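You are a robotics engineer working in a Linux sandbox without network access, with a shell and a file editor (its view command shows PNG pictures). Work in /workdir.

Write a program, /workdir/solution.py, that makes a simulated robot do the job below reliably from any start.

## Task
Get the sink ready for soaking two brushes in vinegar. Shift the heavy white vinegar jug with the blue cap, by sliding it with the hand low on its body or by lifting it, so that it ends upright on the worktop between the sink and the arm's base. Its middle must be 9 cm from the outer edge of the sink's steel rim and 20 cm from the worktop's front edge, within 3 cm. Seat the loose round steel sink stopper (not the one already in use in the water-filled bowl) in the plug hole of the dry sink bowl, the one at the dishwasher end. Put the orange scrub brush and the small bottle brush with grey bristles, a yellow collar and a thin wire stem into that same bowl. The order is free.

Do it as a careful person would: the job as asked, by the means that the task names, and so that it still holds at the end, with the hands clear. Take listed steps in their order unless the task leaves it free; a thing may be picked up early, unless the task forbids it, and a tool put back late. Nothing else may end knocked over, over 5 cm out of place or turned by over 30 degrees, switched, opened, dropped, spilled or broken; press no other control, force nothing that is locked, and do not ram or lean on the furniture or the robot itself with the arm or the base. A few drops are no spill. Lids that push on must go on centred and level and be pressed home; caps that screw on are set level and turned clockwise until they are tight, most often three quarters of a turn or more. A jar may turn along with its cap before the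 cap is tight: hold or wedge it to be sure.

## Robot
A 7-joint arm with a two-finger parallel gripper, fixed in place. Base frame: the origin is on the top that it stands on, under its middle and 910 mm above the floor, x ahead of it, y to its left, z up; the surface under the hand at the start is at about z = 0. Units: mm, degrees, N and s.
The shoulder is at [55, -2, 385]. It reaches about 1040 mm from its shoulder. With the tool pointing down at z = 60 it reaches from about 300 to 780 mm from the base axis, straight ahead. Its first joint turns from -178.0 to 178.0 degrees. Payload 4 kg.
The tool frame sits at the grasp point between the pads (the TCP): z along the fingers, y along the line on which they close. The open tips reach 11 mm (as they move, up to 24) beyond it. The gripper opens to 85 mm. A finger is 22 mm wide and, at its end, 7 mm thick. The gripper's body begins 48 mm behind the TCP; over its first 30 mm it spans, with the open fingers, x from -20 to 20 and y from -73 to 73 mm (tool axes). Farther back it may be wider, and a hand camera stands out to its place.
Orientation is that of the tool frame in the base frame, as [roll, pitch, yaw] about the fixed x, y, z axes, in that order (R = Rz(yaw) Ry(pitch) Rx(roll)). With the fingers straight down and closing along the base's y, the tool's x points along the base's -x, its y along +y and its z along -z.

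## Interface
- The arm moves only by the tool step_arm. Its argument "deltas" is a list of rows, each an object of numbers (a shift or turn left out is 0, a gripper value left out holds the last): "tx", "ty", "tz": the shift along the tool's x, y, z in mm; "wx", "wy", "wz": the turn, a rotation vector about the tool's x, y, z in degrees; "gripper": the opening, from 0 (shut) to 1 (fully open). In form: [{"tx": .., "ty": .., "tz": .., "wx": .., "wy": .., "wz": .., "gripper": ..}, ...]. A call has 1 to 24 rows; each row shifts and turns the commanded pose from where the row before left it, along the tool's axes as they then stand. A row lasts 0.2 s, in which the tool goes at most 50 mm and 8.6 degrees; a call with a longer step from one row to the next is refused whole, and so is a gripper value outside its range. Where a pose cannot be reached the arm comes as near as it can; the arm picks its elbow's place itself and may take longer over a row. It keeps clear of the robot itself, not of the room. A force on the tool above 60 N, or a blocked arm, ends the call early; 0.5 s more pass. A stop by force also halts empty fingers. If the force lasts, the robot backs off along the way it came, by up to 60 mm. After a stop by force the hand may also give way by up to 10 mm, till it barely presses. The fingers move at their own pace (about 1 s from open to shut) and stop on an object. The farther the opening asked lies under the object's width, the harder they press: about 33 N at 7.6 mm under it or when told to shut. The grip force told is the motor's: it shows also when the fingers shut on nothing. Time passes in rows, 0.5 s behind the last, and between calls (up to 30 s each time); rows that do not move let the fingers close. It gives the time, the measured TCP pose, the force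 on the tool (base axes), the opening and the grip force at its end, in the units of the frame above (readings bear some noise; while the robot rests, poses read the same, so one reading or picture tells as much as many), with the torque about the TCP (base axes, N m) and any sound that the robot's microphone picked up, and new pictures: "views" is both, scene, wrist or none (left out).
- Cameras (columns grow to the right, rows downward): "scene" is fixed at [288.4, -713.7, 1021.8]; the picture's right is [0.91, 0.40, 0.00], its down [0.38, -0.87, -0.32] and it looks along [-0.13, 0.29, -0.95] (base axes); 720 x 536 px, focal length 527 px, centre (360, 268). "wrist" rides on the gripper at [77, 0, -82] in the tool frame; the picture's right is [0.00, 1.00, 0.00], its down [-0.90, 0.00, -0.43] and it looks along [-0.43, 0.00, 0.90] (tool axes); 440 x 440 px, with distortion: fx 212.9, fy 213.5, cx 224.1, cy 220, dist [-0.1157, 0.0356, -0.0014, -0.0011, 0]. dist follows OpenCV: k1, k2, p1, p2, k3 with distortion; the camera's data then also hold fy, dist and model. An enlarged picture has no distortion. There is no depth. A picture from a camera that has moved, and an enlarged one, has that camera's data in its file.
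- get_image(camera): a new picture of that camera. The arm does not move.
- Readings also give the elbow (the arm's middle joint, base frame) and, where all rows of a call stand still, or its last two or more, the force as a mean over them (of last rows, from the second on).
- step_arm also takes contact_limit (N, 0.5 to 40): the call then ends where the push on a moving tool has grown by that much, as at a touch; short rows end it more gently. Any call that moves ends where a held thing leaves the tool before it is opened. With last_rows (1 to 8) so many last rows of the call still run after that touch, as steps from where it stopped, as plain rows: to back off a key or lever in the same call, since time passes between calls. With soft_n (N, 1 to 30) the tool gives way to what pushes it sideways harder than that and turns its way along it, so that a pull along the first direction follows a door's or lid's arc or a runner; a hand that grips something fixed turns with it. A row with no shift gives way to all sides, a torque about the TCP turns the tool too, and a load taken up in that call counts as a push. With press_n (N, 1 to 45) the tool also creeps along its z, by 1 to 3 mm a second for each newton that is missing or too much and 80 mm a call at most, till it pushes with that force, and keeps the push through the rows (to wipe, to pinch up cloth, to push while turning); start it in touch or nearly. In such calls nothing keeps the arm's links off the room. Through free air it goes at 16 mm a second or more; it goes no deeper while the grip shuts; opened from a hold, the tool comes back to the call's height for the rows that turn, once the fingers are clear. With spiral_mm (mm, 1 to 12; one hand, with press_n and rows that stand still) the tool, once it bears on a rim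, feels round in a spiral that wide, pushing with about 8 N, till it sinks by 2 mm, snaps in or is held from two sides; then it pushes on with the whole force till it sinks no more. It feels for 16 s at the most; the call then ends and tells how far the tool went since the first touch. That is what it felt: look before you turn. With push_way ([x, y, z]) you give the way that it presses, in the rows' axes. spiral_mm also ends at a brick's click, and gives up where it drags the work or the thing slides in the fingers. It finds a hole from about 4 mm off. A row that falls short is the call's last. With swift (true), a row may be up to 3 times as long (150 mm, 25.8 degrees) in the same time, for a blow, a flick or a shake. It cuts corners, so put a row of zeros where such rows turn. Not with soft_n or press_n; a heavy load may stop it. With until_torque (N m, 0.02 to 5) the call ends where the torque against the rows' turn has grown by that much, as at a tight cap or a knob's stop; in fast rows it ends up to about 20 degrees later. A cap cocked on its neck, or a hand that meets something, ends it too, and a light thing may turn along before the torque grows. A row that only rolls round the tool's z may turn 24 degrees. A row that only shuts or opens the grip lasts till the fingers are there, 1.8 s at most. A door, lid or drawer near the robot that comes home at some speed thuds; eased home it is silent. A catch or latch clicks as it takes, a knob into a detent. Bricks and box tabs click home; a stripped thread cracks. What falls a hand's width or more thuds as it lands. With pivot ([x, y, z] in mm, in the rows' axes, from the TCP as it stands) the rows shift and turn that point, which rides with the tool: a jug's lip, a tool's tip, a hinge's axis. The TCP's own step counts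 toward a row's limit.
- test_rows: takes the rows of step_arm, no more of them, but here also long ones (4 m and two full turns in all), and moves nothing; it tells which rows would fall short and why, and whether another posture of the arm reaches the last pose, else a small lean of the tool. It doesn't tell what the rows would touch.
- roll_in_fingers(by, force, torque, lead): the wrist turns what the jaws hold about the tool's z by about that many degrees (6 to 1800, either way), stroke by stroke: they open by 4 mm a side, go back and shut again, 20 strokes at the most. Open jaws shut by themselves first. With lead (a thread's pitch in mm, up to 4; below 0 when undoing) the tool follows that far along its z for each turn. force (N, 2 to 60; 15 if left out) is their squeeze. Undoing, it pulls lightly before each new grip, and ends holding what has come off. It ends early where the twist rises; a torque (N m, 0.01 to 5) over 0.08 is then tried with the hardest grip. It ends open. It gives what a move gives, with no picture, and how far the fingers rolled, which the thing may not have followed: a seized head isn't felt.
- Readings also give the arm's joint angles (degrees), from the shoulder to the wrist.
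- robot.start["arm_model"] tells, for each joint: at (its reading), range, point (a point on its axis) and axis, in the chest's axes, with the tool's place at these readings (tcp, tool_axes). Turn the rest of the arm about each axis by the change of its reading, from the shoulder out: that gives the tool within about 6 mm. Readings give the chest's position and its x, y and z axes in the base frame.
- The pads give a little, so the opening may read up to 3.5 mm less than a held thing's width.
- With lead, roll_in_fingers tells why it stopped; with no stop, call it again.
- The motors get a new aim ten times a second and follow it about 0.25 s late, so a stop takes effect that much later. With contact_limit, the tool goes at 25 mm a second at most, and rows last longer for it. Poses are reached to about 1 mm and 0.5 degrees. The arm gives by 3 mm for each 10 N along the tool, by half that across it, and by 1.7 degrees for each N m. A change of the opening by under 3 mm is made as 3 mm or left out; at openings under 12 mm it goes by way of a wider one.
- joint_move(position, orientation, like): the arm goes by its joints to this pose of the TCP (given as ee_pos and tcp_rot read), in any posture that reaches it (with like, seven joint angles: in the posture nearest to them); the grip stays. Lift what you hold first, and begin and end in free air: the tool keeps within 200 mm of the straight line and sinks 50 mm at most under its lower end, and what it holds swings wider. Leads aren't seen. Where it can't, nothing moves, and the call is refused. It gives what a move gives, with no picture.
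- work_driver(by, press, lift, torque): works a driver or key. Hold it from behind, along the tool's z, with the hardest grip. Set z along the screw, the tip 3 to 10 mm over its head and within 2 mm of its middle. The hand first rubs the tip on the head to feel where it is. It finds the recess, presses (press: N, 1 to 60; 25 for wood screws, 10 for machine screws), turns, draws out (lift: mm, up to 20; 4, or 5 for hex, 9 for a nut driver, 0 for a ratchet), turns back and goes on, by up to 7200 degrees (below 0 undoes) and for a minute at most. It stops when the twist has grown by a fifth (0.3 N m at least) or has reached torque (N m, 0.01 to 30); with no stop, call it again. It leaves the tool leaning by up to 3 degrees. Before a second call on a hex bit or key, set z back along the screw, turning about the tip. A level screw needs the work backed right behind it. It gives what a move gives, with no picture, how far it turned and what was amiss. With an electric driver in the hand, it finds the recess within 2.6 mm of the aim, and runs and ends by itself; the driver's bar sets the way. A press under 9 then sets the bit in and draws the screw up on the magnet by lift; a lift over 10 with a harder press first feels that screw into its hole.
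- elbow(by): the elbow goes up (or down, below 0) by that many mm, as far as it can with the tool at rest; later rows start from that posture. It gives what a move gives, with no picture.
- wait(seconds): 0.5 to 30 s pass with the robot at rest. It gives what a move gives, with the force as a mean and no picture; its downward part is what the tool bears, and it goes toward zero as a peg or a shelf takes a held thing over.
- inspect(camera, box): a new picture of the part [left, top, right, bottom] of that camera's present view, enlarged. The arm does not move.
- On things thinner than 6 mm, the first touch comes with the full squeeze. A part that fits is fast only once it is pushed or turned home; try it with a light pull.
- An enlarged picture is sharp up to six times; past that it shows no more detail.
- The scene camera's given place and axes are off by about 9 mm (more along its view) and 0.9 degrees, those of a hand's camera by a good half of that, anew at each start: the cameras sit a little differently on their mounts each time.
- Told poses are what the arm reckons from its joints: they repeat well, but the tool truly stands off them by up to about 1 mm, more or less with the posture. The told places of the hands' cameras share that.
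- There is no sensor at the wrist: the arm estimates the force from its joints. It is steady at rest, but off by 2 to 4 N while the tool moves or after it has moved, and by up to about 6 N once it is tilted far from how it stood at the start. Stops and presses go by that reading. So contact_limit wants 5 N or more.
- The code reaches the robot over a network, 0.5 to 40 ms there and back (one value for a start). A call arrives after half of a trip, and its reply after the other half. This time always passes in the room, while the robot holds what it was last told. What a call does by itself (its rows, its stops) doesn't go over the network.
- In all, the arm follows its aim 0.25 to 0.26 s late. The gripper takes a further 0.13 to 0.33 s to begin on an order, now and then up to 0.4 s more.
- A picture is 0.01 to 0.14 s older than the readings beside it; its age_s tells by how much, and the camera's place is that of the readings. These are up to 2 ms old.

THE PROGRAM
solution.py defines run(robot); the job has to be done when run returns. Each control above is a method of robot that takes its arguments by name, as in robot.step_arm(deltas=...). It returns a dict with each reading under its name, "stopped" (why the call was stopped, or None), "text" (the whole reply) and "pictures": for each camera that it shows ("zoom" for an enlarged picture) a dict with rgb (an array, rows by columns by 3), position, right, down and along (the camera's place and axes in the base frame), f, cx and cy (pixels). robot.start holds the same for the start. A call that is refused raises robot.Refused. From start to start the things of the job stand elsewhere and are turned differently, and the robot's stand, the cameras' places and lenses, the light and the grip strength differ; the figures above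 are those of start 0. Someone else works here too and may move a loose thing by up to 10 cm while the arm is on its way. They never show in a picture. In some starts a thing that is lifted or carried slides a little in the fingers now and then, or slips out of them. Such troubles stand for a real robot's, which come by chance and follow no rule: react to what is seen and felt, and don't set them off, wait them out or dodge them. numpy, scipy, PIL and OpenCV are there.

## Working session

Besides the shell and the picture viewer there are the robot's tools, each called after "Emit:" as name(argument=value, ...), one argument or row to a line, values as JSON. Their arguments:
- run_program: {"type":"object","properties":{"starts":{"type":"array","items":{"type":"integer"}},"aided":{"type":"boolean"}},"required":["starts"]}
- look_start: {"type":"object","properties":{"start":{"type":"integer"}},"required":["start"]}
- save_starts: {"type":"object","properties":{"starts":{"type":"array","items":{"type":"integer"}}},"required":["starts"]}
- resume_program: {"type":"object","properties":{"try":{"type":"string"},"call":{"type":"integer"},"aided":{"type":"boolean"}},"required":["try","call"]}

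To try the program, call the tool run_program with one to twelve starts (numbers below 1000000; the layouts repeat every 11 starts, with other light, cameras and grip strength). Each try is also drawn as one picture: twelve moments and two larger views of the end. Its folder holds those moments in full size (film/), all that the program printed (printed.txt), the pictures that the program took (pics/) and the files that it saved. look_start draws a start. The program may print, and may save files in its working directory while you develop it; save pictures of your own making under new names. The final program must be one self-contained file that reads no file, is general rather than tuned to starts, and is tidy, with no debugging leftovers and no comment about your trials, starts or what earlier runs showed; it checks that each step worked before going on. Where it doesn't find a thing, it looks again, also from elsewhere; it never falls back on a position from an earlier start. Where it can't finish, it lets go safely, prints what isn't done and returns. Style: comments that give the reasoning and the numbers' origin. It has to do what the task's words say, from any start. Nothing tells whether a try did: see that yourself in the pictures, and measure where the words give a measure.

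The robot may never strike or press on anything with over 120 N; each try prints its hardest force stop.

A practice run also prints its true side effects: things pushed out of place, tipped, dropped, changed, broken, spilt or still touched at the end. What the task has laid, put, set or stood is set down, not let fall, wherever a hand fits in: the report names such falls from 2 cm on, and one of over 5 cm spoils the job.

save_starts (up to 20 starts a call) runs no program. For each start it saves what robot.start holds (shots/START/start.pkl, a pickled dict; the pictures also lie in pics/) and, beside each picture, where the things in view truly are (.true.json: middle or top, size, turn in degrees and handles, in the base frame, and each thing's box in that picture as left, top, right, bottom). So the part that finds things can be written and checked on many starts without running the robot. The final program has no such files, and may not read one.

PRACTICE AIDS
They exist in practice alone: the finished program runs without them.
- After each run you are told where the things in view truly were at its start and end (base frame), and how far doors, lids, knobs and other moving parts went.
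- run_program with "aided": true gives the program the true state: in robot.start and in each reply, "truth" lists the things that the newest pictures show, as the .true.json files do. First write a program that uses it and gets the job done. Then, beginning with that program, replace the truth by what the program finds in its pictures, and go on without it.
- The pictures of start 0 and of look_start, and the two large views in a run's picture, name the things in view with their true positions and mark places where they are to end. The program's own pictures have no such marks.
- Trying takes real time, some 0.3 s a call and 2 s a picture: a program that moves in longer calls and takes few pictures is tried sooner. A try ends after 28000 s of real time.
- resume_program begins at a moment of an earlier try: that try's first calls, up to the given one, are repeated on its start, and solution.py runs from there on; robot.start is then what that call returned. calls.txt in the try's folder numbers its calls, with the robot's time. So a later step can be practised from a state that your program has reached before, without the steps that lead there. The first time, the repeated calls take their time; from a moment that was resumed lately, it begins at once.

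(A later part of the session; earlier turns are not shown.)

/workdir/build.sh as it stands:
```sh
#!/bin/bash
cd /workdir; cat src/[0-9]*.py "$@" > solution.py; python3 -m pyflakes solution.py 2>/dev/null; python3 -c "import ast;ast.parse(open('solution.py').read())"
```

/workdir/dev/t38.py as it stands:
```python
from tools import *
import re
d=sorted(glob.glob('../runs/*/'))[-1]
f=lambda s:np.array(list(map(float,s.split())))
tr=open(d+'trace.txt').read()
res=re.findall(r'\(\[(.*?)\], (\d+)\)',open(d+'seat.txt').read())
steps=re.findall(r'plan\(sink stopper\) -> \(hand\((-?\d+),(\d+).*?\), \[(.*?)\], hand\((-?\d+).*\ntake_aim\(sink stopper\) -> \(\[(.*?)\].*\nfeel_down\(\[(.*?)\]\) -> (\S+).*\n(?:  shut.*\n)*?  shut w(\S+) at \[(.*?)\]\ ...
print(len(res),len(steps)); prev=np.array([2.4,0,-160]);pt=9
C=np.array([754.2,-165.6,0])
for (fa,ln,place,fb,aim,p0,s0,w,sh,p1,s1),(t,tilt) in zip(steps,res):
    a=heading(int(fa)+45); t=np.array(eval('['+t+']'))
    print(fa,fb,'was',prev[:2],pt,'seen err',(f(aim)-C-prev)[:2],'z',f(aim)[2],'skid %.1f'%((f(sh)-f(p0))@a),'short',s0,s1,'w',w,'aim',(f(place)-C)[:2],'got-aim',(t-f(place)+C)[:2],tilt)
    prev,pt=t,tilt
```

```bash
cd /workdir/dev; python3 t38.py; grep -c . ../runs/044*/trace.txt; grep stopper_is ../runs/044*/trace.txt | head -50
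```

```text
48 48
-57 -57 was [2.4 0. ] 9 seen err [-0.5  1.5] z -161.0 skid 1.2 short -0.6 1.7 w 16.4 aim [2.1 1.6] got-aim [ 1.  -0.8] 8
-57 -57 was [3.1 0.8] 8 seen err [-1.   1.5] z -161.0 skid -0.2 short 0.3 0.9 w 16.4 aim [0.5 0.8] got-aim [1.9 0.8] 8
-57 -57 was [2.4 1.6] 8 seen err [-0.4  0.7] z -161.0 skid 0.2 short -0.0 -0.6 w 16.4 aim [-1.3  0. ] got-aim [2.3 0.1] 0
-58 -58 was [1.  0.1] 0 seen err [-1.5  1.4] z -161.0 skid 2.6 short -3.2 8.5 w 16.0 aim [-1.9  5.6] got-aim [0.1 0.2] 12
-57 -57 was [-1.8  5.8] 12 seen err [-1.7  1.1] z -161.0 skid -1.2 short 5.2 2.5 w 17.2 aim [-0.9  2.9] got-aim [4.7 0.1] 11
-57 -57 was [3.8 3. ] 11 seen err [-0.3  2.1] z -161.0 skid -0.1 short 2.6 -2.7 w 16.8 aim [-3.1  0.9] got-aim [4.8 1.4] 0
-57 -57 was [1.7 2.3] 0 seen err [-2.1  0.1] z -161.0 skid 1.2 short -2.4 1.1 w 16.0 aim [-3.6  0. ] got-aim [ 2.5 -0.6] 0
-57 -57 was [-1.1 -0.6] 0 seen err [-1.2  1.9] z -161.0 skid 2.1 short -3.3 8.1 w 16.0 aim [-5.9  1.6] got-aim [-0.2  0. ] 12
-58 -58 was [-6.1  1.6] 12 seen err [-1.3  1.9] z -161.0 skid 0.8 short 2.7 0.8 w 16.0 aim [-3.4  0.8] got-aim [ 0.2 -0.7] 0
-58 -58 was [-3.2  0.1] 0 seen err [-0.7  1.6] z -161.0 skid 1.3 short -2.6 1.2 w 16.0 aim [-2.   0.5] got-aim [ 4.4 -0.4] 0
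-58 -58 was [2.4 0.1] 0 seen err [-1.4  1. ] z -161.0 skid 0.8 short -2.4 0.9 w 16.0 aim [-3.   0.1] got-aim [ 0.5 -0.7] 0
-57 -57 was [-2.5 -0.6] 0 seen err [-0.4  1.4] z -161.0 skid 1.4 short -2.9 0.8 w 16.0 aim [-2.   0.2] got-aim [0.9 0.6] 0
-57 -57 was [-1.1  0.8] 0 seen err [-0.9  0.7] z -161.0 skid 2.1 short -2.8 7.2 w 16.0 aim [-1.9 -2.4] got-aim [0.8 0.4] 0
-58 -58 was [-1.1 -2. ] 0 seen err [-0.9  2.3] z -161.0 skid 2.6 short -2.8 6.5 w 16.0 aim [4.1 1.6] got-aim [-0.3  0. ] 11
-57 -57 was [3.8 1.6] 11 seen err [0.5 1.6] z -161.0 skid -0.8 short 1.6 -2.3 w 16.4 aim [-4.6  0.7] got-aim [2.8 0.9] 0
-57 -57 was [-1.8  1.6] 0 seen err [-0.6  0.6] z -161.0 skid 2.0 short -2.7 8.5 w 16.0 aim [-1.9  7.6] got-aim [ 1.5 -0.4] 14
-57 -57 was [-0.4  7.2] 14 seen err [-1.6  1.8] z -161.0 skid -1.2 short 6.1 -0.5 w 16.8 aim [-1.6 -1.4] got-aim [ 6.1 -0.6] 12
-57 -57 was [ 4.5 -2. ] 12 seen err [-0.1  0.1] z -161.0 skid -0.1 short 1.2 -0.9 w 16.4 aim [-4.4 -0.2] got-aim [ 2.6 -1.1] 0
-58 -58 was [-1.8 -1.3] 0 seen err [-0.3  1.9] z -161.0 skid 1.5 short -2.6 8.4 w 16.4 aim [-7.9  1.6] got-aim [0.4 0. ] 13
-57 -57 was [-7.5  1.6] 13 seen err [-0.6  2. ] z -161.0 skid -0.6 short 2.9 5.1 w 16.0 aim [1.  0.7] got-aim [ 4.9 -1.3] 12
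-57 -57 was [ 5.9 -0.6] 12 seen err [-0.2  0.2] z -161.0 skid -0.1 short 0.6 0.8 w 16.0 aim [-2.   1.2] got-aim [ 4.4 -1.1] 0
-57 -57 was [2.4 0.1] 0 seen err [-1.4  1.7] z -161.0 skid 1.8 short -2.5 0.8 w 16.0 aim [-2.9  0.6] got-aim [0.4 0.2] 0
-58 -58 was [-2.5  0.8] 0 seen err [-0.5  1.2] z -161.0 skid 1.8 short -2.9 1.0 w 16.0 aim [-1.8  0.3] got-aim [ 0.  -0.2] 0
-57 -57 was [-1.8  0.1] 0 seen err [-0.7  1. ] z -161.0 skid 1.7 short -2.6 8.5 w 16.0 aim [-1.9 -4.4] got-aim [ 0.8 -0.4] 12
-57 -57 was [-1.1 -4.8] 12 seen err [-2.   0.4] z -161.0 skid -1.5 short 5.7 0.7 w 16.8 aim [-1.1  4.3] got-aim [ 5.6 -3.5] 10
-57 -57 was [4.5 0.8] 10 seen err [-0.4  0.9] z -161.0 skid 0.5 short 0.6 5.4 w 16.0 aim [-3.5  4. ] got-aim [ 1.  -0.3] 9
-58 -58 was [-2.5  3.7] 9 seen err [-1.3  1.6] z -161.0 skid -0.5 short 3.9 3.1 w 16.8 aim [-2.3  2.3] got-aim [ 4.7 -0.7] 8
-57 -57 was [2.4 1.6] 8 seen err [-0.1  1.9] z -161.0 skid 1.0 short 0.0 -1.9 w 16.4 aim [-3.7  1. ] got-aim [ 2.6 -0.2] 0
-58 -58 was [-1.1  0.8] 0 seen err [-0.8  1.1] z -161.0 skid 2.0 short -2.9 6.6 w 16.0 aim [5.1 1.6] got-aim [1.6 0. ] 14
-57 -57 was [6.7 1.6] 14 seen err [-0.8  0.9] z -161.0 skid -0.3 short 1.7 0.8 w 16.4 aim [2.1 1.3] got-aim [ 2.4 -0.5] 11
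-57 -57 was [4.5 0.8] 11 seen err [0.2 1.7] z -161.0 skid -0.0 short 1.5 -2.0 w 16.4 aim [-0.7  0.4] got-aim [3.8 0.4] 0
-58 -58 was [3.1 0.8] 0 seen err [-1.8  0.8] z -161.0 skid 1.0 short -2.6 1.1 w 16.0 aim [-1.8 -0.3] got-aim [1.4 0.4] 0
-58 -58 was [-0.4  0.1] 0 seen err [-1.2  1. ] z -161.0 skid 1.7 short -2.8 9.0 w 16.0 aim [-1.9  8.6] got-aim [ 1.5 -1.4] 14
-57 -57 was [-0.4  7.2] 14 seen err [-1.4  2.2] z -161.0 skid -2.0 short 6.2 0.6 w 16.4 aim [-1.8  5.6] got-aim [ 4.9 -0.5] 12
-57 -57 was [3.1 5.1] 12 seen err [-0.1  2.3] z -161.0 skid -1.3 short 5.1 0.2 w 16.8 aim [-3.5  3.1] got-aim [ 4.5 -0.1] 9
-58 -58 was [1. 3.] 9 seen err [-0.5  2.2] z -161.0 skid 0.5 short 2.9 -2.2 w 16.8 aim [-4.3  1.3] got-aim [6.7 0.3] 0
-57 -57 was [2.4 1.6] 0 seen err [-1.8  0.3] z -161.0 skid 1.5 short -2.7 7.9 w 16.0 aim [-5.1  0.4] got-aim [ 1.9 -0.3] 8
-57 -57 was [-3.2  0.1] 8 seen err [-1.4  2.2] z -161.0 skid 0.4 short 1.6 0.7 w 16.0 aim [-3.6  0.1] got-aim [ 2.5 -0.7] 0
-57 -57 was [-1.1 -0.6] 0 seen err [-1.   1.6] z -161.0 skid 2.3 short -3.1 8.6 w 16.0 aim [-8.9  1.6] got-aim [2.8 0. ] 12
-57 -57 was [-6.1  1.6] 12 seen err [-1.7  2.1] z -161.0 skid 0.3 short 3.2 0.7 w 16.0 aim [-6.2  0.8] got-aim [3.7 0. ] 8
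-58 -58 was [-2.5  0.8] 8 seen err [-2.1  2. ] z -161.0 skid 1.2 short 1.5 -0.1 w 16.0 aim [-5.1  0.3] got-aim [ 1.9 -0.2] 0
-58 -58 was [-3.2  0.1] 0 seen err [-0.8  1.6] z -161.0 skid 1.1 short -2.7 4.8 w 16.0 aim [-3.7 -0.1] got-aim [ 7.5 -1.2] 10
-57 -57 was [ 3.8 -1.3] 10 seen err [-0.5  0.1] z -161.0 skid -0.1 short 0.5 8.9 w 16.0 aim [-5.9  0.7] got-aim [0.5 0.1] 11
-58 -58 was [-5.4  0.8] 11 seen err [-1.5  2.1] z -161.0 skid 0.7 short 1.6 -1.2 w 16.0 aim [-3.8  0.1] got-aim [ 4.8 -1.4] 0
-58 -58 was [ 1.  -1.3] 0 seen err [-1.9  1.7] z -161.0 skid 1.0 short -2.8 8.9 w 16.0 aim [-1.9 -5.4] got-aim [2.2 0.6] 12
-57 -57 was [ 0.3 -4.8] 12 seen err [-0.8  0.1] z -161.0 skid -1.2 short 4.4 0.5 w 16.8 aim [-2.  -2.5] got-aim [ 4.4 -1.6] 12
-57 -57 was [ 2.4 -4.1] 12 seen err [-0.5 -0.1] z -161.0 skid -1.0 short 3.3 -0.1 w 16.8 aim [-3.3  0. ] got-aim [ 0.8 -2. ] 0
-58 -58 was [-2.5 -2. ] 0 seen err [-0.4  2.1] z -161.0 skid 0.9 short -2.8 1.0 w 16.0 aim [-2.2  0.5] got-aim [2.5 0.3] 0
336
stopper_is_seated() -> False aim [ 754.7 -164.8 -159. ] cpu1
stopper_is_seated() -> False aim [ 752.9 -165.6 -159. ] cpu1
stopper_is_seated() -> True aim [ 752.7 -165.8 -159. ] cpu1
stopper_is_seated() -> False aim [ 753.3 -162.7 -159. ] cpu1
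stopper_is_seated() -> False aim [ 751.1 -164.7 -159. ] cpu1
stopper_is_seated() -> False aim [ 750.6 -165.6 -159. ] cpu1
stopper_is_seated() -> True aim [ 751.3 -165.6 -159. ] cpu1
stopper_is_seated() -> False aim [ 750.8 -164.8 -159. ] cpu1
stopper_is_seated() -> False aim [ 752.2 -165.1 -159. ] cpu1
stopper_is_seated() -> False aim [ 751.2 -165.5 -159. ] cpu1
stopper_is_seated() -> False aim [ 752.2 -165.4 -159. ] cpu1
stopper_is_seated() -> True aim [ 752.7 -165.6 -159. ] cpu1
stopper_is_seated() -> True aim [ 753.  -167.6 -159. ] cpu1
stopper_is_seated() -> False aim [ 749.6 -164.9 -159. ] cpu2
stopper_is_seated() -> True aim [ 750.2 -165.5 -159. ] cpu1
stopper_is_seated() -> False aim [ 752.6 -167.  -159. ] cpu1
stopper_is_seated() -> False aim [ 749.8 -165.8 -159. ] cpu1
stopper_is_seated() -> True aim [ 750.7 -165.6 -159. ] cpu1
stopper_is_seated() -> False aim [ 755.2 -164.9 -159. ] cpu1
stopper_is_seated() -> False aim [ 752.2 -164.4 -159. ] cpu1
stopper_is_seated() -> False aim [ 751.3 -165.  -159. ] cpu1
stopper_is_seated() -> False aim [ 752.4 -165.3 -159. ] cpu1
stopper_is_seated() -> True aim [ 753.1 -165.4 -159. ] cpu1
stopper_is_seated() -> False aim [ 753.1 -161.3 -159. ] cpu1
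stopper_is_seated() -> False aim [ 750.7 -161.6 -159. ] cpu1
stopper_is_seated() -> False aim [ 751.9 -163.3 -159. ] cpu2
stopper_is_seated() -> False aim [ 750.5 -164.6 -159. ] cpu1
stopper_is_seated() -> True aim [ 751.1 -165.  -159. ] cpu1
stopper_is_seated() -> False aim [ 756.3 -164.3 -159. ] cpu1
stopper_is_seated() -> False aim [ 753.5 -165.2 -159. ] cpu1
stopper_is_seated() -> False aim [ 752.4 -165.9 -159. ] cpu1
stopper_is_seated() -> True aim [ 752.6 -166.  -159. ] cpu1
stopper_is_seated() -> False aim [ 752.4 -160.  -159. ] cpu1
stopper_is_seated() -> False aim [ 750.7 -162.5 -159. ] cpu1
stopper_is_seated() -> False aim [ 749.9 -164.3 -159. ] cpu1
stopper_is_seated() -> False aim [ 749.1 -165.2 -159. ] cpu1
stopper_is_seated() -> False aim [ 750.6 -165.5 -159. ] cpu1
stopper_is_seated() -> True aim [ 751.2 -165.4 -159. ] cpu1
stopper_is_seated() -> False aim [ 748.  -164.8 -159. ] cpu1
stopper_is_seated() -> False aim [ 749.1 -165.3 -159. ] cpu1
stopper_is_seated() -> False aim [ 750.5 -165.7 -159. ] cpu1
stopper_is_seated() -> False aim [ 748.3 -164.9 -159. ] cpu1
stopper_is_seated() -> False aim [ 750.4 -165.5 -159. ] cpu1
stopper_is_seated() -> True aim [ 750.1 -165.4 -159. ] cpu1
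stopper_is_seated() -> False aim [ 752.2 -168.1 -159. ] cpu1
stopper_is_seated() -> False aim [ 750.9 -165.6 -159. ] cpu1
stopper_is_seated() -> False aim [ 752.  -165.1 -159. ] cpu1
stopper_is_seated() -> True aim [ 752.1 -165.5 -159. ] cpu1
```

```bash
cd /workdir; cp -r src src_bak3; grep -n -A16 "def press_home" src_bak2/60_job.py; ./build.sh dev/dbg.py; cat dev/rep.py
```

```text
import sys,glob,os,re
n=int(sys.argv[1]) if len(sys.argv)>1 else 1
last=sorted(glob.glob('/workdir/runs/*/'))[-1].split('/')[-2][:3]
for d in sorted(glob.glob(f'/workdir/runs/{last}_*/')):
    L=open(d+'trace.txt').read().splitlines()
    out=[l for l in L if l.startswith('survey') or '!!' in l or 'STOP' in l or 'SOUND' in l or 'put_back' in l]
    fd=[re.search(r'-> (\S+)',l).group(1) for l in L if l.startswith('feel_down') and '->' in l]
    w=[l.split()[1] for l in L if 'shut' in l]
    print(d.split('/')[-2],'searches',sum(l.startswith('search') for l in L),'short',' '.join(fd),' '.join(w))
    for l in out: print('   ',l[:170].replace('survey() -> None ',''))
```

Emit:
run_program(
  starts=[123,124,125,126,127,128,129,130,131,132,133,134],
)

```text
start 123: the program ran to its end; ended at 265 s after 128 calls; force stops 0; side effects: none; picture: runs/045_start123/film.png
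truly, at the start (base frame, mm): cleaning vinegar jug middle [168.0, -270.0, 157.0], turned 136.0 degrees; sink-side worktop top [293.0, -364.0, 0.0], turned 135.0 degrees; sink stopper middle [201.0, -530.0, 14.0], turned -153.0 degrees; right plug hole top [416.0, -650.0, -176.0], turned 135.0 degrees; bottle brush middle [45.0, -542.0, 15.0], turned 126.0 degrees; right sink bowl top [411.0, -672.0, -159.0], turned 135.0 degrees; scrub brush middle [25.0, -584.0, 27.0], turned 135.0 degrees; vinegar jug cap middle [180.0, -288.0, 309.0], turned 136.0 degrees; big plastic cup middle [280.0, -175.0, 142.0], turned 180.0 degrees; big plastic cup middle [280.0, -175.0, 122.0], turned 112.0 degrees; big plastic cup middle [280.0, -175.0, 103.0], turned 135.0 degrees
truly, at the end (base frame, mm): cleaning vinegar jug middle [282.0, -365.0, 157.0], turned 137.0 degrees; sink stopper middle [417.0, -651.0, -162.0], turned -158.0 degrees; right plug hole top [416.0, -650.0, -176.0], turned 135.0 degrees; bottle brush middle [446.0, -652.0, -149.0], turned 124.0 degrees; right sink bowl top [411.0, -672.0, -159.0], turned 135.0 degrees; scrub brush middle [486.0, -567.0, -150.0], turned -47.0 degrees; vinegar jug cap middle [295.0, -382.0, 309.0], turned 137.0 degrees; big plastic cup middle [280.0, -175.0, 142.0], turned 180.0 degrees; big plastic cup middle [280.0, -175.0, 122.0], turned 112.0 degrees; big plastic cup middle [280.0, -175.0, 103.0], turned 135.0 degrees
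truly, parts that move: pull-down spray head slides from 0 (shut) to 60 (open) mm: -0 at the start, -0 to -0 on the way, -0 at the end; soap dispenser pump slides from 0 (shut) to 14 (open) mm: -0 at the start, -0 to -0 on the way, -0 at the end; tap heat collar turns from 0 (shut) to 60 (open) degrees: 0 at the start, 0 to 0 on the way, 0 at the end; tap lever turns from 0 (shut) to 40 (open) degrees: 0 at the start, 0 to 0 on the way, 0 at the end; tap spout turns from 0 (shut) to -75 (open) degrees: 0 at the start, 0 to 0 on the way, 0 at the end
All is in place.

start 124: the program ran to its end; ended at 544 s after 303 calls; force stops 0; side effects: none; picture: runs/045_start124/film.png
truly, at the start (base frame, mm): cleaning vinegar jug middle [169.0, -321.0, 157.0], turned 31.0 degrees; sink-side worktop top [293.0, -364.0, 0.0], turned 135.0 degrees; sink stopper middle [139.0, -603.0, 14.0], turned 135.0 degrees; right plug hole top [416.0, -650.0, -176.0], turned 135.0 degrees; bottle brush middle [45.0, -542.0, 15.0], turned 126.0 degrees; right sink bowl top [411.0, -672.0, -159.0], turned 135.0 degrees; scrub brush middle [25.0, -584.0, 27.0], turned 135.0 degrees; big plastic cup middle [280.0, -175.0, 142.0], turned 180.0 degrees; big plastic cup middle [280.0, -175.0, 122.0], turned 112.0 degrees; big plastic cup middle [280.0, -175.0, 103.0], turned 135.0 degrees; vinegar jug cap middle [149.0, -328.0, 309.0], turned 31.0 degrees
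truly, at the end (base frame, mm): cleaning vinegar jug middle [295.0, -366.0, 157.0], turned 32.0 degrees; sink stopper middle [416.0, -649.0, -162.0], turned 156.0 degrees; right plug hole top [416.0, -650.0, -176.0], turned 135.0 degrees; bottle brush middle [452.0, -589.0, -146.0], turned 120.0 degrees; right sink bowl top [411.0, -672.0, -159.0], turned 135.0 degrees; scrub brush middle [530.0, -614.0, -149.0], turned -46.0 degrees; vinegar jug cap middle [274.0, -374.0, 309.0], turned 32.0 degrees; big plastic cup middle [280.0, -175.0, 142.0], turned 180.0 degrees; big plastic cup middle [280.0, -175.0, 122.0], turned 112.0 degrees; big plastic cup middle [280.0, -175.0, 103.0], turned 135.0 degrees
truly, parts that move: pull-down spray head slides from 0 (shut) to 60 (open) mm: -0 at the start, -0 to -0 on the way, -0 at the end; soap dispenser pump slides from 0 (shut) to 14 (open) mm: -0 at the start, -0 to -0 on the way, -0 at the end; tap spout turns from 0 (shut) to -75 (open) degrees: 0 at the start, 0 to 0 on the way, 0 at the end
The scrub brush: stopped in row 5: the held thing left the tool; the commanded pose is now the measured one.
The bottle brush: stopped in row 8: the held thing left the tool; the commanded pose is now the measured one.
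The bottle brush: the fingers did not get round it.
The bottle brush: the fingers did not get round it.
The bottle brush: the fingers did not get round it.
The bottle brush: the fingers did not get round it.
The bottle brush: the fingers did not get round it.
The bottle brush: the fingers did not get round it.
The vinegar jug: it slipped out of the fingers.
All is in place.

start 125: the program ran to its end; ended at 277 s after 130 calls; force stops 0; side effects: none; picture: runs/045_start125/film.png
truly, at the start (base frame, mm): cleaning vinegar jug middle [135.0, -292.0, 157.0], turned 130.0 degrees; sink-side worktop top [293.0, -364.0, 0.0], turned 135.0 degrees; sink stopper middle [194.0, -522.0, 14.0], turned 37.0 degrees; right plug hole top [416.0, -650.0, -176.0], turned 135.0 degrees; bottle brush middle [45.0, -542.0, 15.0], turned 126.0 degrees; right sink bowl top [411.0, -672.0, -159.0], turned 135.0 degrees; scrub brush middle [25.0, -584.0, 27.0], turned 135.0 degrees; vinegar jug cap middle [145.0, -311.0, 309.0], turned 130.0 degrees; big plastic cup middle [280.0, -175.0, 142.0], turned 180.0 degrees; big plastic cup middle [280.0, -175.0, 122.0], turned 112.0 degrees; big plastic cup middle [280.0, -175.0, 103.0], turned 135.0 degrees; pull-down spray head middle [401.0, -726.0, 198.0], slid to -0.0 (shut 0.0, open 60.0)
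truly, at the end (base frame, mm): cleaning vinegar jug middle [280.0, -360.0, 157.0], turned 132.0 degrees; sink stopper middle [415.0, -649.0, -162.0], turned 8.0 degrees; right plug hole top [416.0, -650.0, -176.0], turned 135.0 degrees; bottle brush middle [458.0, -599.0, -146.0], turned 135.0 degrees; right sink bowl top [411.0, -672.0, -159.0], turned 135.0 degrees; scrub brush middle [483.0, -565.0, -150.0], turned -46.0 degrees; vinegar jug cap middle [292.0, -379.0, 309.0], turned 132.0 degrees; big plastic cup middle [280.0, -175.0, 142.0], turned 180.0 degrees; big plastic cup middle [280.0, -175.0, 122.0], turned 112.0 degrees; big plastic cup middle [280.0, -175.0, 103.0], turned 135.0 degrees
truly, parts that move: pull-down spray head slides from 0 (shut) to 60 (open) mm: -0 at the start, -0 to -0 on the way, -0 at the end; soap dispenser pump slides from 0 (shut) to 14 (open) mm: -0 at the start, -0 to -0 on the way, -0 at the end; tap spout turns from 0 (shut) to -75 (open) degrees: 0 at the start, 0 to 0 on the way, 0 at the end; spray bottle trigger turns from 0 (shut) to 20 (open) degrees: -0 at the start, -0 to -0 on the way, -0 at the end
All is in place.

start 126: the program ran to its end; ended at 525 s after 272 calls; force stops 0; side effects: stopper right tipped; stopper right was dropped, not set down; picture: runs/045_start126/film.png
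truly, at the start (base frame, mm): cleaning vinegar jug middle [146.0, -312.0, 157.0], turned 24.0 degrees; sink-side worktop top [293.0, -364.0, 0.0], turned 135.0 degrees; sink stopper middle [174.0, -543.0, 14.0], turned -38.0 degrees; right plug hole top [416.0, -650.0, -176.0], turned 135.0 degrees; bottle brush middle [45.0, -542.0, 15.0], turned 126.0 degrees; right sink bowl top [411.0, -672.0, -159.0], turned 135.0 degrees; scrub brush middle [25.0, -584.0, 27.0], turned 135.0 degrees; big plastic cup middle [280.0, -175.0, 142.0], turned 180.0 degrees; big plastic cup middle [280.0, -175.0, 122.0], turned 112.0 degrees; big plastic cup middle [280.0, -175.0, 103.0], turned 135.0 degrees; vinegar jug cap middle [125.0, -317.0, 309.0], turned 24.0 degrees
truly, at the end (base frame, mm): cleaning vinegar jug middle [295.0, -365.0, 157.0], turned 27.0 degrees; sink stopper middle [349.0, -642.0, -147.0], turned -143.0 degrees; right plug hole top [416.0, -650.0, -176.0], turned 135.0 degrees; bottle brush middle [429.0, -558.0, -146.0], turned 110.0 degrees; right sink bowl top [411.0, -672.0, -159.0], turned 135.0 degrees; scrub brush middle [532.0, -617.0, -149.0], turned -47.0 degrees; vinegar jug cap middle [274.0, -371.0, 309.0], turned 27.0 degrees; big plastic cup middle [280.0, -175.0, 142.0], turned 180.0 degrees; big plastic cup middle [280.0, -175.0, 122.0], turned 112.0 degrees; big plastic cup middle [280.0, -175.0, 103.0], turned 135.0 degrees
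truly, parts that move: pull-down spray head slides from 0 (shut) to 60 (open) mm: -0 at the start, -0 to -0 on the way, -0 at the end; soap dispenser pump slides from 0 (shut) to 14 (open) mm: -0 at the start, -0 to -0 on the way, -0 at the end; tap heat collar turns from 0 (shut) to 60 (open) degrees: 0 at the start, 0 to 0 on the way, 0 at the end; tap spout turns from 0 (shut) to -75 (open) degrees: 0 at the start, 0 to 0 on the way, 0 at the end; spray bottle trigger turns from 0 (shut) to 20 (open) degrees: -0 at the start, -0 to -0 on the way, -0 at the end
The sink stopper: stopped in row 1: the held thing left the tool; the commanded pose is now the measured one.
The sink stopper: the fingers did not get round it.
The sink stopper: the fingers did not get round it.
The sink stopper: the fingers did not get round it.
The sink stopper: the fingers did not get round it.
The sink stopper: the fingers did not get round it.
The sink stopper: the fingers did not get round it.
The sink stopper: the fingers did not get round it.
The sink stopper: the fingers did not get round it.
The sink stopper: the fingers did not get round it.
Not in place: sink stopper.

start 127: the program ran to its end; ended at 263 s after 127 calls; force stops 0; side effects: none; picture: runs/045_start127/film.png
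truly, at the start (base frame, mm): cleaning vinegar jug middle [148.0, -310.0, 157.0], turned -44.0 degrees; sink-side worktop top [293.0, -364.0, 0.0], turned 135.0 degrees; sink stopper middle [187.0, -531.0, 14.0], turned 81.0 degrees; right plug hole top [416.0, -650.0, -176.0], turned 135.0 degrees; bottle brush middle [45.0, -542.0, 15.0], turned 126.0 degrees; right sink bowl top [411.0, -672.0, -159.0], turned 135.0 degrees; scrub brush middle [25.0, -584.0, 27.0], turned 135.0 degrees; vinegar jug cap middle [135.0, -292.0, 309.0], turned -44.0 degrees; big plastic cup middle [280.0, -175.0, 142.0], turned 180.0 degrees; big plastic cup middle [280.0, -175.0, 122.0], turned 112.0 degrees; big plastic cup middle [280.0, -175.0, 103.0], turned 135.0 degrees; crumpled plastic wrap middle [101.0, -476.0, 19.0]; pull-down spray head middle [401.0, -726.0, 198.0], slid to -0.0 (shut 0.0, open 60.0); rinse aid cap middle [-36.0, -573.0, 121.0], turned 135.0 degrees
truly, at the end (base frame, mm): cleaning vinegar jug middle [293.0, -378.0, 157.0], turned -44.0 degrees; sink stopper middle [415.0, -649.0, -162.0], turned 82.0 degrees; right plug hole top [416.0, -650.0, -176.0], turned 135.0 degrees; bottle brush middle [431.0, -640.0, -149.0], turned 139.0 degrees; right sink bowl top [411.0, -672.0, -159.0], turned 135.0 degrees; scrub brush middle [533.0, -617.0, -149.0], turned -48.0 degrees; vinegar jug cap middle [280.0, -360.0, 309.0], turned -44.0 degrees; big plastic cup middle [280.0, -175.0, 142.0], turned 180.0 degrees; big plastic cup middle [280.0, -175.0, 122.0], turned 112.0 degrees; big plastic cup middle [280.0, -175.0, 103.0], turned 135.0 degrees
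truly, parts that move: pull-down spray head slides from 0 (shut) to 60 (open) mm: -0 at the start, -0 to -0 on the way, -0 at the end; soap dispenser pump slides from 0 (shut) to 14 (open) mm: -0 at the start, -0 to -0 on the way, -0 at the end; tap spout turns from 0 (shut) to -75 (open) degrees: 0 at the start, 0 to 0 on the way, 0 at the end; spray bottle trigger turns from 0 (shut) to 20 (open) degrees: -0 at the start, -0 to -0 on the way, -0 at the end
All is in place.

start 128: the program ran to its end; ended at 257 s after 128 calls; force stops 0; side effects: none; picture: runs/045_start128/film.png
truly, at the start (base frame, mm): cleaning vinegar jug middle [131.0, -311.0, 157.0], turned 138.0 degrees; sink-side worktop top [293.0, -364.0, 0.0], turned 135.0 degrees; sink stopper middle [139.0, -603.0, 14.0], turned 135.0 degrees; right plug hole top [416.0, -650.0, -176.0], turned 135.0 degrees; bottle brush middle [45.0, -542.0, 15.0], turned 126.0 degrees; right sink bowl top [411.0, -672.0, -159.0], turned 135.0 degrees; scrub brush middle [25.0, -584.0, 27.0], turned 135.0 degrees; rinse aid cap middle [-36.0, -573.0, 121.0], turned 135.0 degrees; spray bottle trigger middle [-278.0, -236.0, 225.0], turned to -0.0 degrees (shut 0.0, open 20.0); rinse aid bottle middle [-36.0, -573.0, 72.0], turned 135.0 degrees; vinegar jug cap middle [144.0, -328.0, 309.0], turned 138.0 degrees; dish brush middle [11.0, -680.0, 123.0], turned -45.0 degrees; spray bottle middle [-304.0, -262.0, 135.0], turned -135.0 degrees; golf ball middle [8.0, -617.0, 39.0], turned 135.0 degrees; sink caddy middle [-5.0, -610.0, 48.0], turned 135.0 degrees; crumpled plastic wrap middle [101.0, -476.0, 19.0]
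truly, at the end (base frame, mm): cleaning vinegar jug middle [280.0, -361.0, 157.0], turned 139.0 degrees; sink stopper middle [417.0, -649.0, -162.0], turned 150.0 degrees; right plug hole top [416.0, -650.0, -176.0], turned 135.0 degrees; bottle brush middle [460.0, -596.0, -146.0], turned 134.0 degrees; right sink bowl top [411.0, -672.0, -159.0], turned 135.0 degrees; scrub brush middle [486.0, -566.0, -150.0], turned -46.0 degrees; vinegar jug cap middle [294.0, -378.0, 309.0], turned 139.0 degrees; big plastic cup middle [280.0, -175.0, 142.0], turned 180.0 degrees; big plastic cup middle [280.0, -175.0, 122.0], turned 112.0 degrees; big plastic cup middle [280.0, -175.0, 103.0], turned 135.0 degrees
truly, parts that move: spray bottle trigger turns from 0 (shut) to 20 (open) degrees: -0 at the start, -0 to -0 on the way, -0 at the end; pull-down spray head slides from 0 (shut) to 60 (open) mm: -0 at the start, -0 to -0 on the way, -0 at the end; soap dispenser pump slides from 0 (shut) to 14 (open) mm: -0 at the start, -0 to -0 on the way, -0 at the end; tap heat collar turns from 0 (shut) to 60 (open) degrees: 0 at the start, 0 to 0 on the way, 0 at the end; tap lever turns from 0 (shut) to 40 (open) degrees: 0 at the start, 0 to 0 on the way, 0 at the end; tap spout turns from 0 (shut) to -75 (open) degrees: 0 at the start, 0 to 0 on the way, 0 at the end
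All is in place.

start 129: the program ran to its end; ended at 256 s after 124 calls; force stops 0; side effects: none; picture: runs/045_start129/film.png
truly, at the start (base frame, mm): cleaning vinegar jug middle [154.0, -299.0, 157.0], turned 133.0 degrees; sink-side worktop top [293.0, -364.0, 0.0], turned 135.0 degrees; sink stopper middle [139.0, -603.0, 14.0], turned 135.0 degrees; right plug hole top [416.0, -650.0, -176.0], turned 135.0 degrees; bottle brush middle [45.0, -542.0, 15.0], turned 126.0 degrees; right sink bowl top [411.0, -672.0, -159.0], turned 135.0 degrees; scrub brush middle [25.0, -584.0, 27.0], turned 135.0 degrees; vinegar jug cap middle [165.0, -318.0, 309.0], turned 133.0 degrees; big plastic cup middle [280.0, -175.0, 142.0], turned 180.0 degrees; big plastic cup middle [280.0, -175.0, 122.0], turned 112.0 degrees; pull-down spray head middle [401.0, -726.0, 198.0], slid to -0.0 (shut 0.0, open 60.0); big plastic cup middle [280.0, -175.0, 103.0], turned 135.0 degrees; crumpled plastic wrap middle [101.0, -476.0, 19.0]; rinse aid cap middle [-36.0, -573.0, 121.0], turned 135.0 degrees; dish brush middle [11.0, -680.0, 123.0], turned -45.0 degrees
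truly, at the end (base frame, mm): cleaning vinegar jug middle [283.0, -355.0, 157.0], turned 133.0 degrees; sink stopper middle [417.0, -650.0, -162.0], turned 150.0 degrees; right plug hole top [416.0, -650.0, -176.0], turned 135.0 degrees; bottle brush middle [448.0, -578.0, -148.0], turned 124.0 degrees; right sink bowl top [411.0, -672.0, -159.0], turned 135.0 degrees; scrub brush middle [485.0, -566.0, -150.0], turned -46.0 degrees; vinegar jug cap middle [295.0, -374.0, 309.0], turned 133.0 degrees; big plastic cup middle [280.0, -175.0, 142.0], turned 180.0 degrees; big plastic cup middle [280.0, -175.0, 122.0], turned 112.0 degrees; big plastic cup middle [280.0, -175.0, 103.0], turned 135.0 degrees
truly, parts that move: pull-down spray head slides from 0 (shut) to 60 (open) mm: -0 at the start, -0 to -0 on the way, -0 at the end; soap dispenser pump slides from 0 (shut) to 14 (open) mm: -0 at the start, -0 to -0 on the way, -0 at the end
All is in place.

start 130: the program ran to its end; ended at 254 s after 127 calls; force stops 0; side effects: none; picture: runs/045_start130/film.png
truly, at the start (base frame, mm): cleaning vinegar jug middle [150.0, -321.0, 157.0], turned -129.0 degrees; sink-side worktop top [293.0, -364.0, 0.0], turned 135.0 degrees; sink stopper middle [194.0, -534.0, 14.0], turned 28.0 degrees; right plug hole top [416.0, -650.0, -176.0], turned 135.0 degrees; bottle brush middle [45.0, -542.0, 15.0], turned 126.0 degrees; right sink bowl top [411.0, -672.0, -159.0], turned 135.0 degrees; scrub brush middle [25.0, -584.0, 27.0], turned 135.0 degrees; rinse aid cap middle [-36.0, -573.0, 121.0], turned 135.0 degrees; vinegar jug cap middle [166.0, -307.0, 309.0], turned -129.0 degrees; spray bottle trigger middle [-278.0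, -236.0, 225.0], turned to -0.0 degrees (shut 0.0, open 20.0); rinse aid bottle middle [-36.0, -573.0, 72.0], turned 135.0 degrees; dish brush middle [11.0, -680.0, 123.0], turned -45.0 degrees; golf ball middle [8.0, -617.0, 39.0], turned 135.0 degrees; sink caddy middle [-5.0, -610.0, 48.0], turned 135.0 degrees; crumpled plastic wrap middle [101.0, -476.0, 19.0]; spray bottle middle [-304.0, -262.0, 135.0], turned -135.0 degrees
truly, at the end (base frame, mm): cleaning vinegar jug middle [281.0, -370.0, 157.0], turned -131.0 degrees; sink stopper middle [417.0, -651.0, -162.0], turned 28.0 degrees; right plug hole top [416.0, -650.0, -176.0], turned 135.0 degrees; bottle brush middle [453.0, -591.0, -146.0], turned 120.0 degrees; right sink bowl top [411.0, -672.0, -159.0], turned 135.0 degrees; scrub brush middle [533.0, -618.0, -149.0], turned -48.0 degrees; vinegar jug cap middle [298.0, -356.0, 309.0], turned -131.0 degrees; big plastic cup middle [280.0, -175.0, 142.0], turned 180.0 degrees; big plastic cup middle [280.0, -175.0, 122.0], turned 112.0 degrees; big plastic cup middle [280.0, -175.0, 103.0], turned 135.0 degrees
truly, parts that move: spray bottle trigger turns from 0 (shut) to 20 (open) degrees: -0 at the start, -0 to -0 on the way, -0 at the end; pull-down spray head slides from 0 (shut) to 60 (open) mm: -0 at the start, -0 to -0 on the way, -0 at the end; soap dispenser pump slides from 0 (shut) to 14 (open) mm: -0 at the start, -0 to -0 on the way, -0 at the end; tap heat collar turns from 0 (shut) to 60 (open) degrees: 0 at the start, 0 to 0 on the way, 0 at the end; tap lever turns from 0 (shut) to 40 (open) degrees: 0 at the start, 0 to 0 on the way, 0 at the end
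All is in place.

start 131: the program ran to its end; ended at 270 s after 132 calls; force stops 0; side effects: none; picture: runs/045_start131/film.png
truly, at the start (base frame, mm): cleaning vinegar jug middle [151.0, -314.0, 157.0], turned -146.0 degrees; sink-side worktop top [293.0, -364.0, 0.0], turned 135.0 degrees; sink stopper middle [139.0, -603.0, 14.0], turned 135.0 degrees; right plug hole top [416.0, -650.0, -176.0], turned 135.0 degrees; bottle brush middle [45.0, -542.0, 15.0], turned 126.0 degrees; right sink bowl top [411.0, -672.0, -159.0], turned 135.0 degrees; scrub brush middle [25.0, -584.0, 27.0], turned 135.0 degrees; vinegar jug cap middle [171.0, -305.0, 309.0], turned -146.0 degrees; pull-down spray head middle [401.0, -726.0, 198.0], slid to -0.0 (shut 0.0, open 60.0); crumpled plastic wrap middle [101.0, -476.0, 19.0]; big plastic cup middle [280.0, -175.0, 142.0], turned 180.0 degrees; big plastic cup middle [280.0, -175.0, 122.0], turned 112.0 degrees; big plastic cup middle [280.0, -175.0, 103.0], turned 135.0 degrees; dish brush middle [11.0, -680.0, 123.0], turned -45.0 degrees; rinse aid cap middle [-36.0, -573.0, 121.0], turned 135.0 degrees; spout brush middle [69.0, -731.0, 106.0], turned -47.0 degrees
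truly, at the end (base frame, mm): cleaning vinegar jug middle [276.0, -373.0, 157.0], turned -146.0 degrees; sink stopper middle [416.0, -651.0, -162.0], turned 150.0 degrees; right plug hole top [416.0, -650.0, -176.0], turned 135.0 degrees; bottle brush middle [452.0, -591.0, -146.0], turned 120.0 degrees; right sink bowl top [411.0, -672.0, -159.0], turned 135.0 degrees; scrub brush middle [532.0, -616.0, -149.0], turned -47.0 degrees; vinegar jug cap middle [296.0, -364.0, 309.0], turned -146.0 degrees; big plastic cup middle [280.0, -175.0, 142.0], turned 180.0 degrees; big plastic cup middle [280.0, -175.0, 122.0], turned 112.0 degrees; big plastic cup middle [280.0, -175.0, 103.0], turned 135.0 degrees
truly, parts that move: pull-down spray head slides from 0 (shut) to 60 (open) mm: -0 at the start, -0 to -0 on the way, -0 at the end; soap dispenser pump slides from 0 (shut) to 14 (open) mm: -0 at the start, -0 to -0 on the way, -0 at the end; tap spout turns from 0 (shut) to -75 (open) degrees: 0 at the start, 0 to 0 on the way, 0 at the end
All is in place.

start 132: the program ran to its end; ended at 307 s after 160 calls; force stops 0; side effects: none; picture: runs/045_start132/film.png
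truly, at the start (base frame, mm): cleaning vinegar jug middle [137.0, -312.0, 157.0], turned -123.0 degrees; sink-side worktop top [293.0, -364.0, 0.0], turned 135.0 degrees; sink stopper middle [139.0, -603.0, 14.0], turned 135.0 degrees; right plug hole top [416.0, -650.0, -176.0], turned 135.0 degrees; bottle brush middle [45.0, -542.0, 15.0], turned 126.0 degrees; right sink bowl top [411.0, -672.0, -159.0], turned 135.0 degrees; scrub brush middle [25.0, -584.0, 27.0], turned 135.0 degrees; spray bottle trigger middle [-278.0, -236.0, 225.0], turned to -0.0 degrees (shut 0.0, open 20.0); spray bottle middle [-304.0, -262.0, 135.0], turned -135.0 degrees; rinse aid cap middle [-36.0, -573.0, 121.0], turned 135.0 degrees; vinegar jug cap middle [152.0, -296.0, 309.0], turned -123.0 degrees; rinse aid bottle middle [-36.0, -573.0, 72.0], turned 135.0 degrees; used tumbler middle [-212.0, -71.0, 46.0], turned 135.0 degrees; crumpled plastic wrap middle [101.0, -476.0, 19.0]; golf ball middle [8.0, -617.0, 39.0], turned 135.0 degrees; sink caddy middle [-5.0, -610.0, 48.0], turned 135.0 degrees
truly, at the end (base frame, mm): cleaning vinegar jug middle [277.0, -376.0, 157.0], turned -123.0 degrees; sink stopper middle [416.0, -650.0, -162.0], turned 150.0 degrees; right plug hole top [416.0, -650.0, -176.0], turned 135.0 degrees; bottle brush middle [448.0, -601.0, -146.0], turned 119.0 degrees; right sink bowl top [411.0, -672.0, -159.0], turned 135.0 degrees; scrub brush middle [531.0, -618.0, -150.0], turned -49.0 degrees; vinegar jug cap middle [292.0, -360.0, 309.0], turned -123.0 degrees; big plastic cup middle [280.0, -175.0, 142.0], turned 180.0 degrees; big plastic cup middle [280.0, -175.0, 122.0], turned 112.0 degrees; big plastic cup middle [280.0, -175.0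, 103.0], turned 135.0 degrees
truly, parts that move: spray bottle trigger turns from 0 (shut) to 20 (open) degrees: -0 at the start, -0 to -0 on the way, -0 at the end; pull-down spray head slides from 0 (shut) to 60 (open) mm: -0 at the start, -0 to -0 on the way, -0 at the end; tap spout turns from 0 (shut) to -75 (open) degrees: 0 at the start, 0 to 0 on the way, 0 at the end; soap dispenser pump slides from 0 (shut) to 14 (open) mm: -0 at the start, -0 to -0 on the way, -0 at the end; tap heat collar turns from 0 (shut) to 60 (open) degrees: 0 at the start, 0 to 0 on the way, 0 at the end
All is in place.

start 133: the program ran to its end; ended at 265 s after 126 calls; force stops 0; side effects: none; picture: runs/045_start133/film.png
truly, at the start (base frame, mm): cleaning vinegar jug middle [168.0, -270.0, 157.0], turned 136.0 degrees; sink-side worktop top [293.0, -364.0, 0.0], turned 135.0 degrees; sink stopper middle [179.0, -548.0, 14.0], turned -39.0 degrees; right plug hole top [416.0, -650.0, -176.0], turned 135.0 degrees; bottle brush middle [45.0, -542.0, 15.0], turned 126.0 degrees; right sink bowl top [411.0, -672.0, -159.0], turned 135.0 degrees; scrub brush middle [25.0, -584.0, 27.0], turned 135.0 degrees; big plastic cup middle [280.0, -175.0, 142.0], turned 180.0 degrees; big plastic cup middle [280.0, -175.0, 122.0], turned 112.0 degrees; big plastic cup middle [280.0, -175.0, 103.0], turned 135.0 degrees; vinegar jug cap middle [180.0, -288.0, 309.0], turned 136.0 degrees
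truly, at the end (base frame, mm): cleaning vinegar jug middle [280.0, -361.0, 157.0], turned 137.0 degrees; sink stopper middle [416.0, -650.0, -162.0], turned -9.0 degrees; right plug hole top [416.0, -650.0, -176.0], turned 135.0 degrees; bottle brush middle [448.0, -598.0, -146.0], turned 132.0 degrees; right sink bowl top [411.0, -672.0, -159.0], turned 135.0 degrees; scrub brush middle [485.0, -566.0, -150.0], turned -46.0 degrees; vinegar jug cap middle [293.0, -379.0, 309.0], turned 137.0 degrees; big plastic cup middle [280.0, -175.0, 142.0], turned 180.0 degrees; big plastic cup middle [280.0, -175.0, 122.0], turned 112.0 degrees; big plastic cup middle [280.0, -175.0, 103.0], turned 135.0 degrees
truly, parts that move: pull-down spray head slides from 0 (shut) to 60 (open) mm: -0 at the start, -0 to -0 on the way, -0 at the end; soap dispenser pump slides from 0 (shut) to 14 (open) mm: -0 at the start, -0 to -0 on the way, -0 at the end; tap heat collar turns from 0 (shut) to 60 (open) degrees: 0 at the start, 0 to 0 on the way, 0 at the end; tap lever turns from 0 (shut) to 40 (open) degrees: 0 at the start, 0 to 0 on the way, 0 at the end; tap spout turns from 0 (shut) to -75 (open) degrees: 0 at the start, 0 to 0 on the way, 0 at the end
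All is in place.

start 134: the program ran to its end; ended at 264 s after 129 calls; force stops 0; side effects: none; picture: runs/045_start134/film.png
truly, at the start (base frame, mm): cleaning vinegar jug middle [168.0, -270.0, 157.0], turned 136.0 degrees; sink-side worktop top [293.0, -364.0, 0.0], turned 135.0 degrees; sink stopper middle [201.0, -530.0, 14.0], turned -153.0 degrees; right plug hole top [416.0, -650.0, -176.0], turned 135.0 degrees; bottle brush middle [45.0, -542.0, 15.0], turned 126.0 degrees; right sink bowl top [411.0, -672.0, -159.0], turned 135.0 degrees; scrub brush middle [25.0, -584.0, 27.0], turned 135.0 degrees; spray bottle trigger middle [-278.0, -236.0, 225.0], turned to -0.0 degrees (shut 0.0, open 20.0); rinse aid cap middle [-36.0, -573.0, 121.0], turned 135.0 degrees; spray bottle middle [-304.0, -262.0, 135.0], turned -135.0 degrees; rinse aid bottle middle [-36.0, -573.0, 72.0], turned 135.0 degrees; vinegar jug cap middle [180.0, -288.0, 309.0], turned 136.0 degrees; dish brush middle [11.0, -680.0, 123.0], turned -45.0 degrees; golf ball middle [8.0, -617.0, 39.0], turned 135.0 degrees; sink caddy middle [-5.0, -610.0, 48.0], turned 135.0 degrees; crumpled plastic wrap middle [101.0, -476.0, 19.0]
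truly, at the end (base frame, mm): cleaning vinegar jug middle [279.0, -361.0, 157.0], turned 137.0 degrees; sink stopper middle [416.0, -652.0, -162.0], turned -154.0 degrees; right plug hole top [416.0, -650.0, -176.0], turned 135.0 degrees; bottle brush middle [449.0, -601.0, -146.0], turned 120.0 degrees; right sink bowl top [411.0, -672.0, -159.0], turned 135.0 degrees; scrub brush middle [532.0, -616.0, -149.0], turned -46.0 degrees; vinegar jug cap middle [292.0, -379.0, 309.0], turned 137.0 degrees; big plastic cup middle [280.0, -175.0, 142.0], turned 180.0 degrees; big plastic cup middle [280.0, -175.0, 122.0], turned 112.0 degrees; big plastic cup middle [280.0, -175.0, 103.0], turned 135.0 degrees
truly, parts that move: spray bottle trigger turns from 0 (shut) to 20 (open) degrees: -0 at the start, -0 to -0 on the way, -0 at the end; pull-down spray head slides from 0 (shut) to 60 (open) mm: -0 at the start, -0 to -0 on the way, -0 at the end; soap dispenser pump slides from 0 (shut) to 14 (open) mm: -0 at the start, -0 to -0 on the way, -0 at the end; tap heat collar turns from 0 (shut) to 60 (open) degrees: 0 at the start, 0 to 0 on the way, 0 at the end; tap spout turns from 0 (shut) to -75 (open) degrees: 0 at the start, 0 to 0 on the way, 0 at the end
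All is in place.
```

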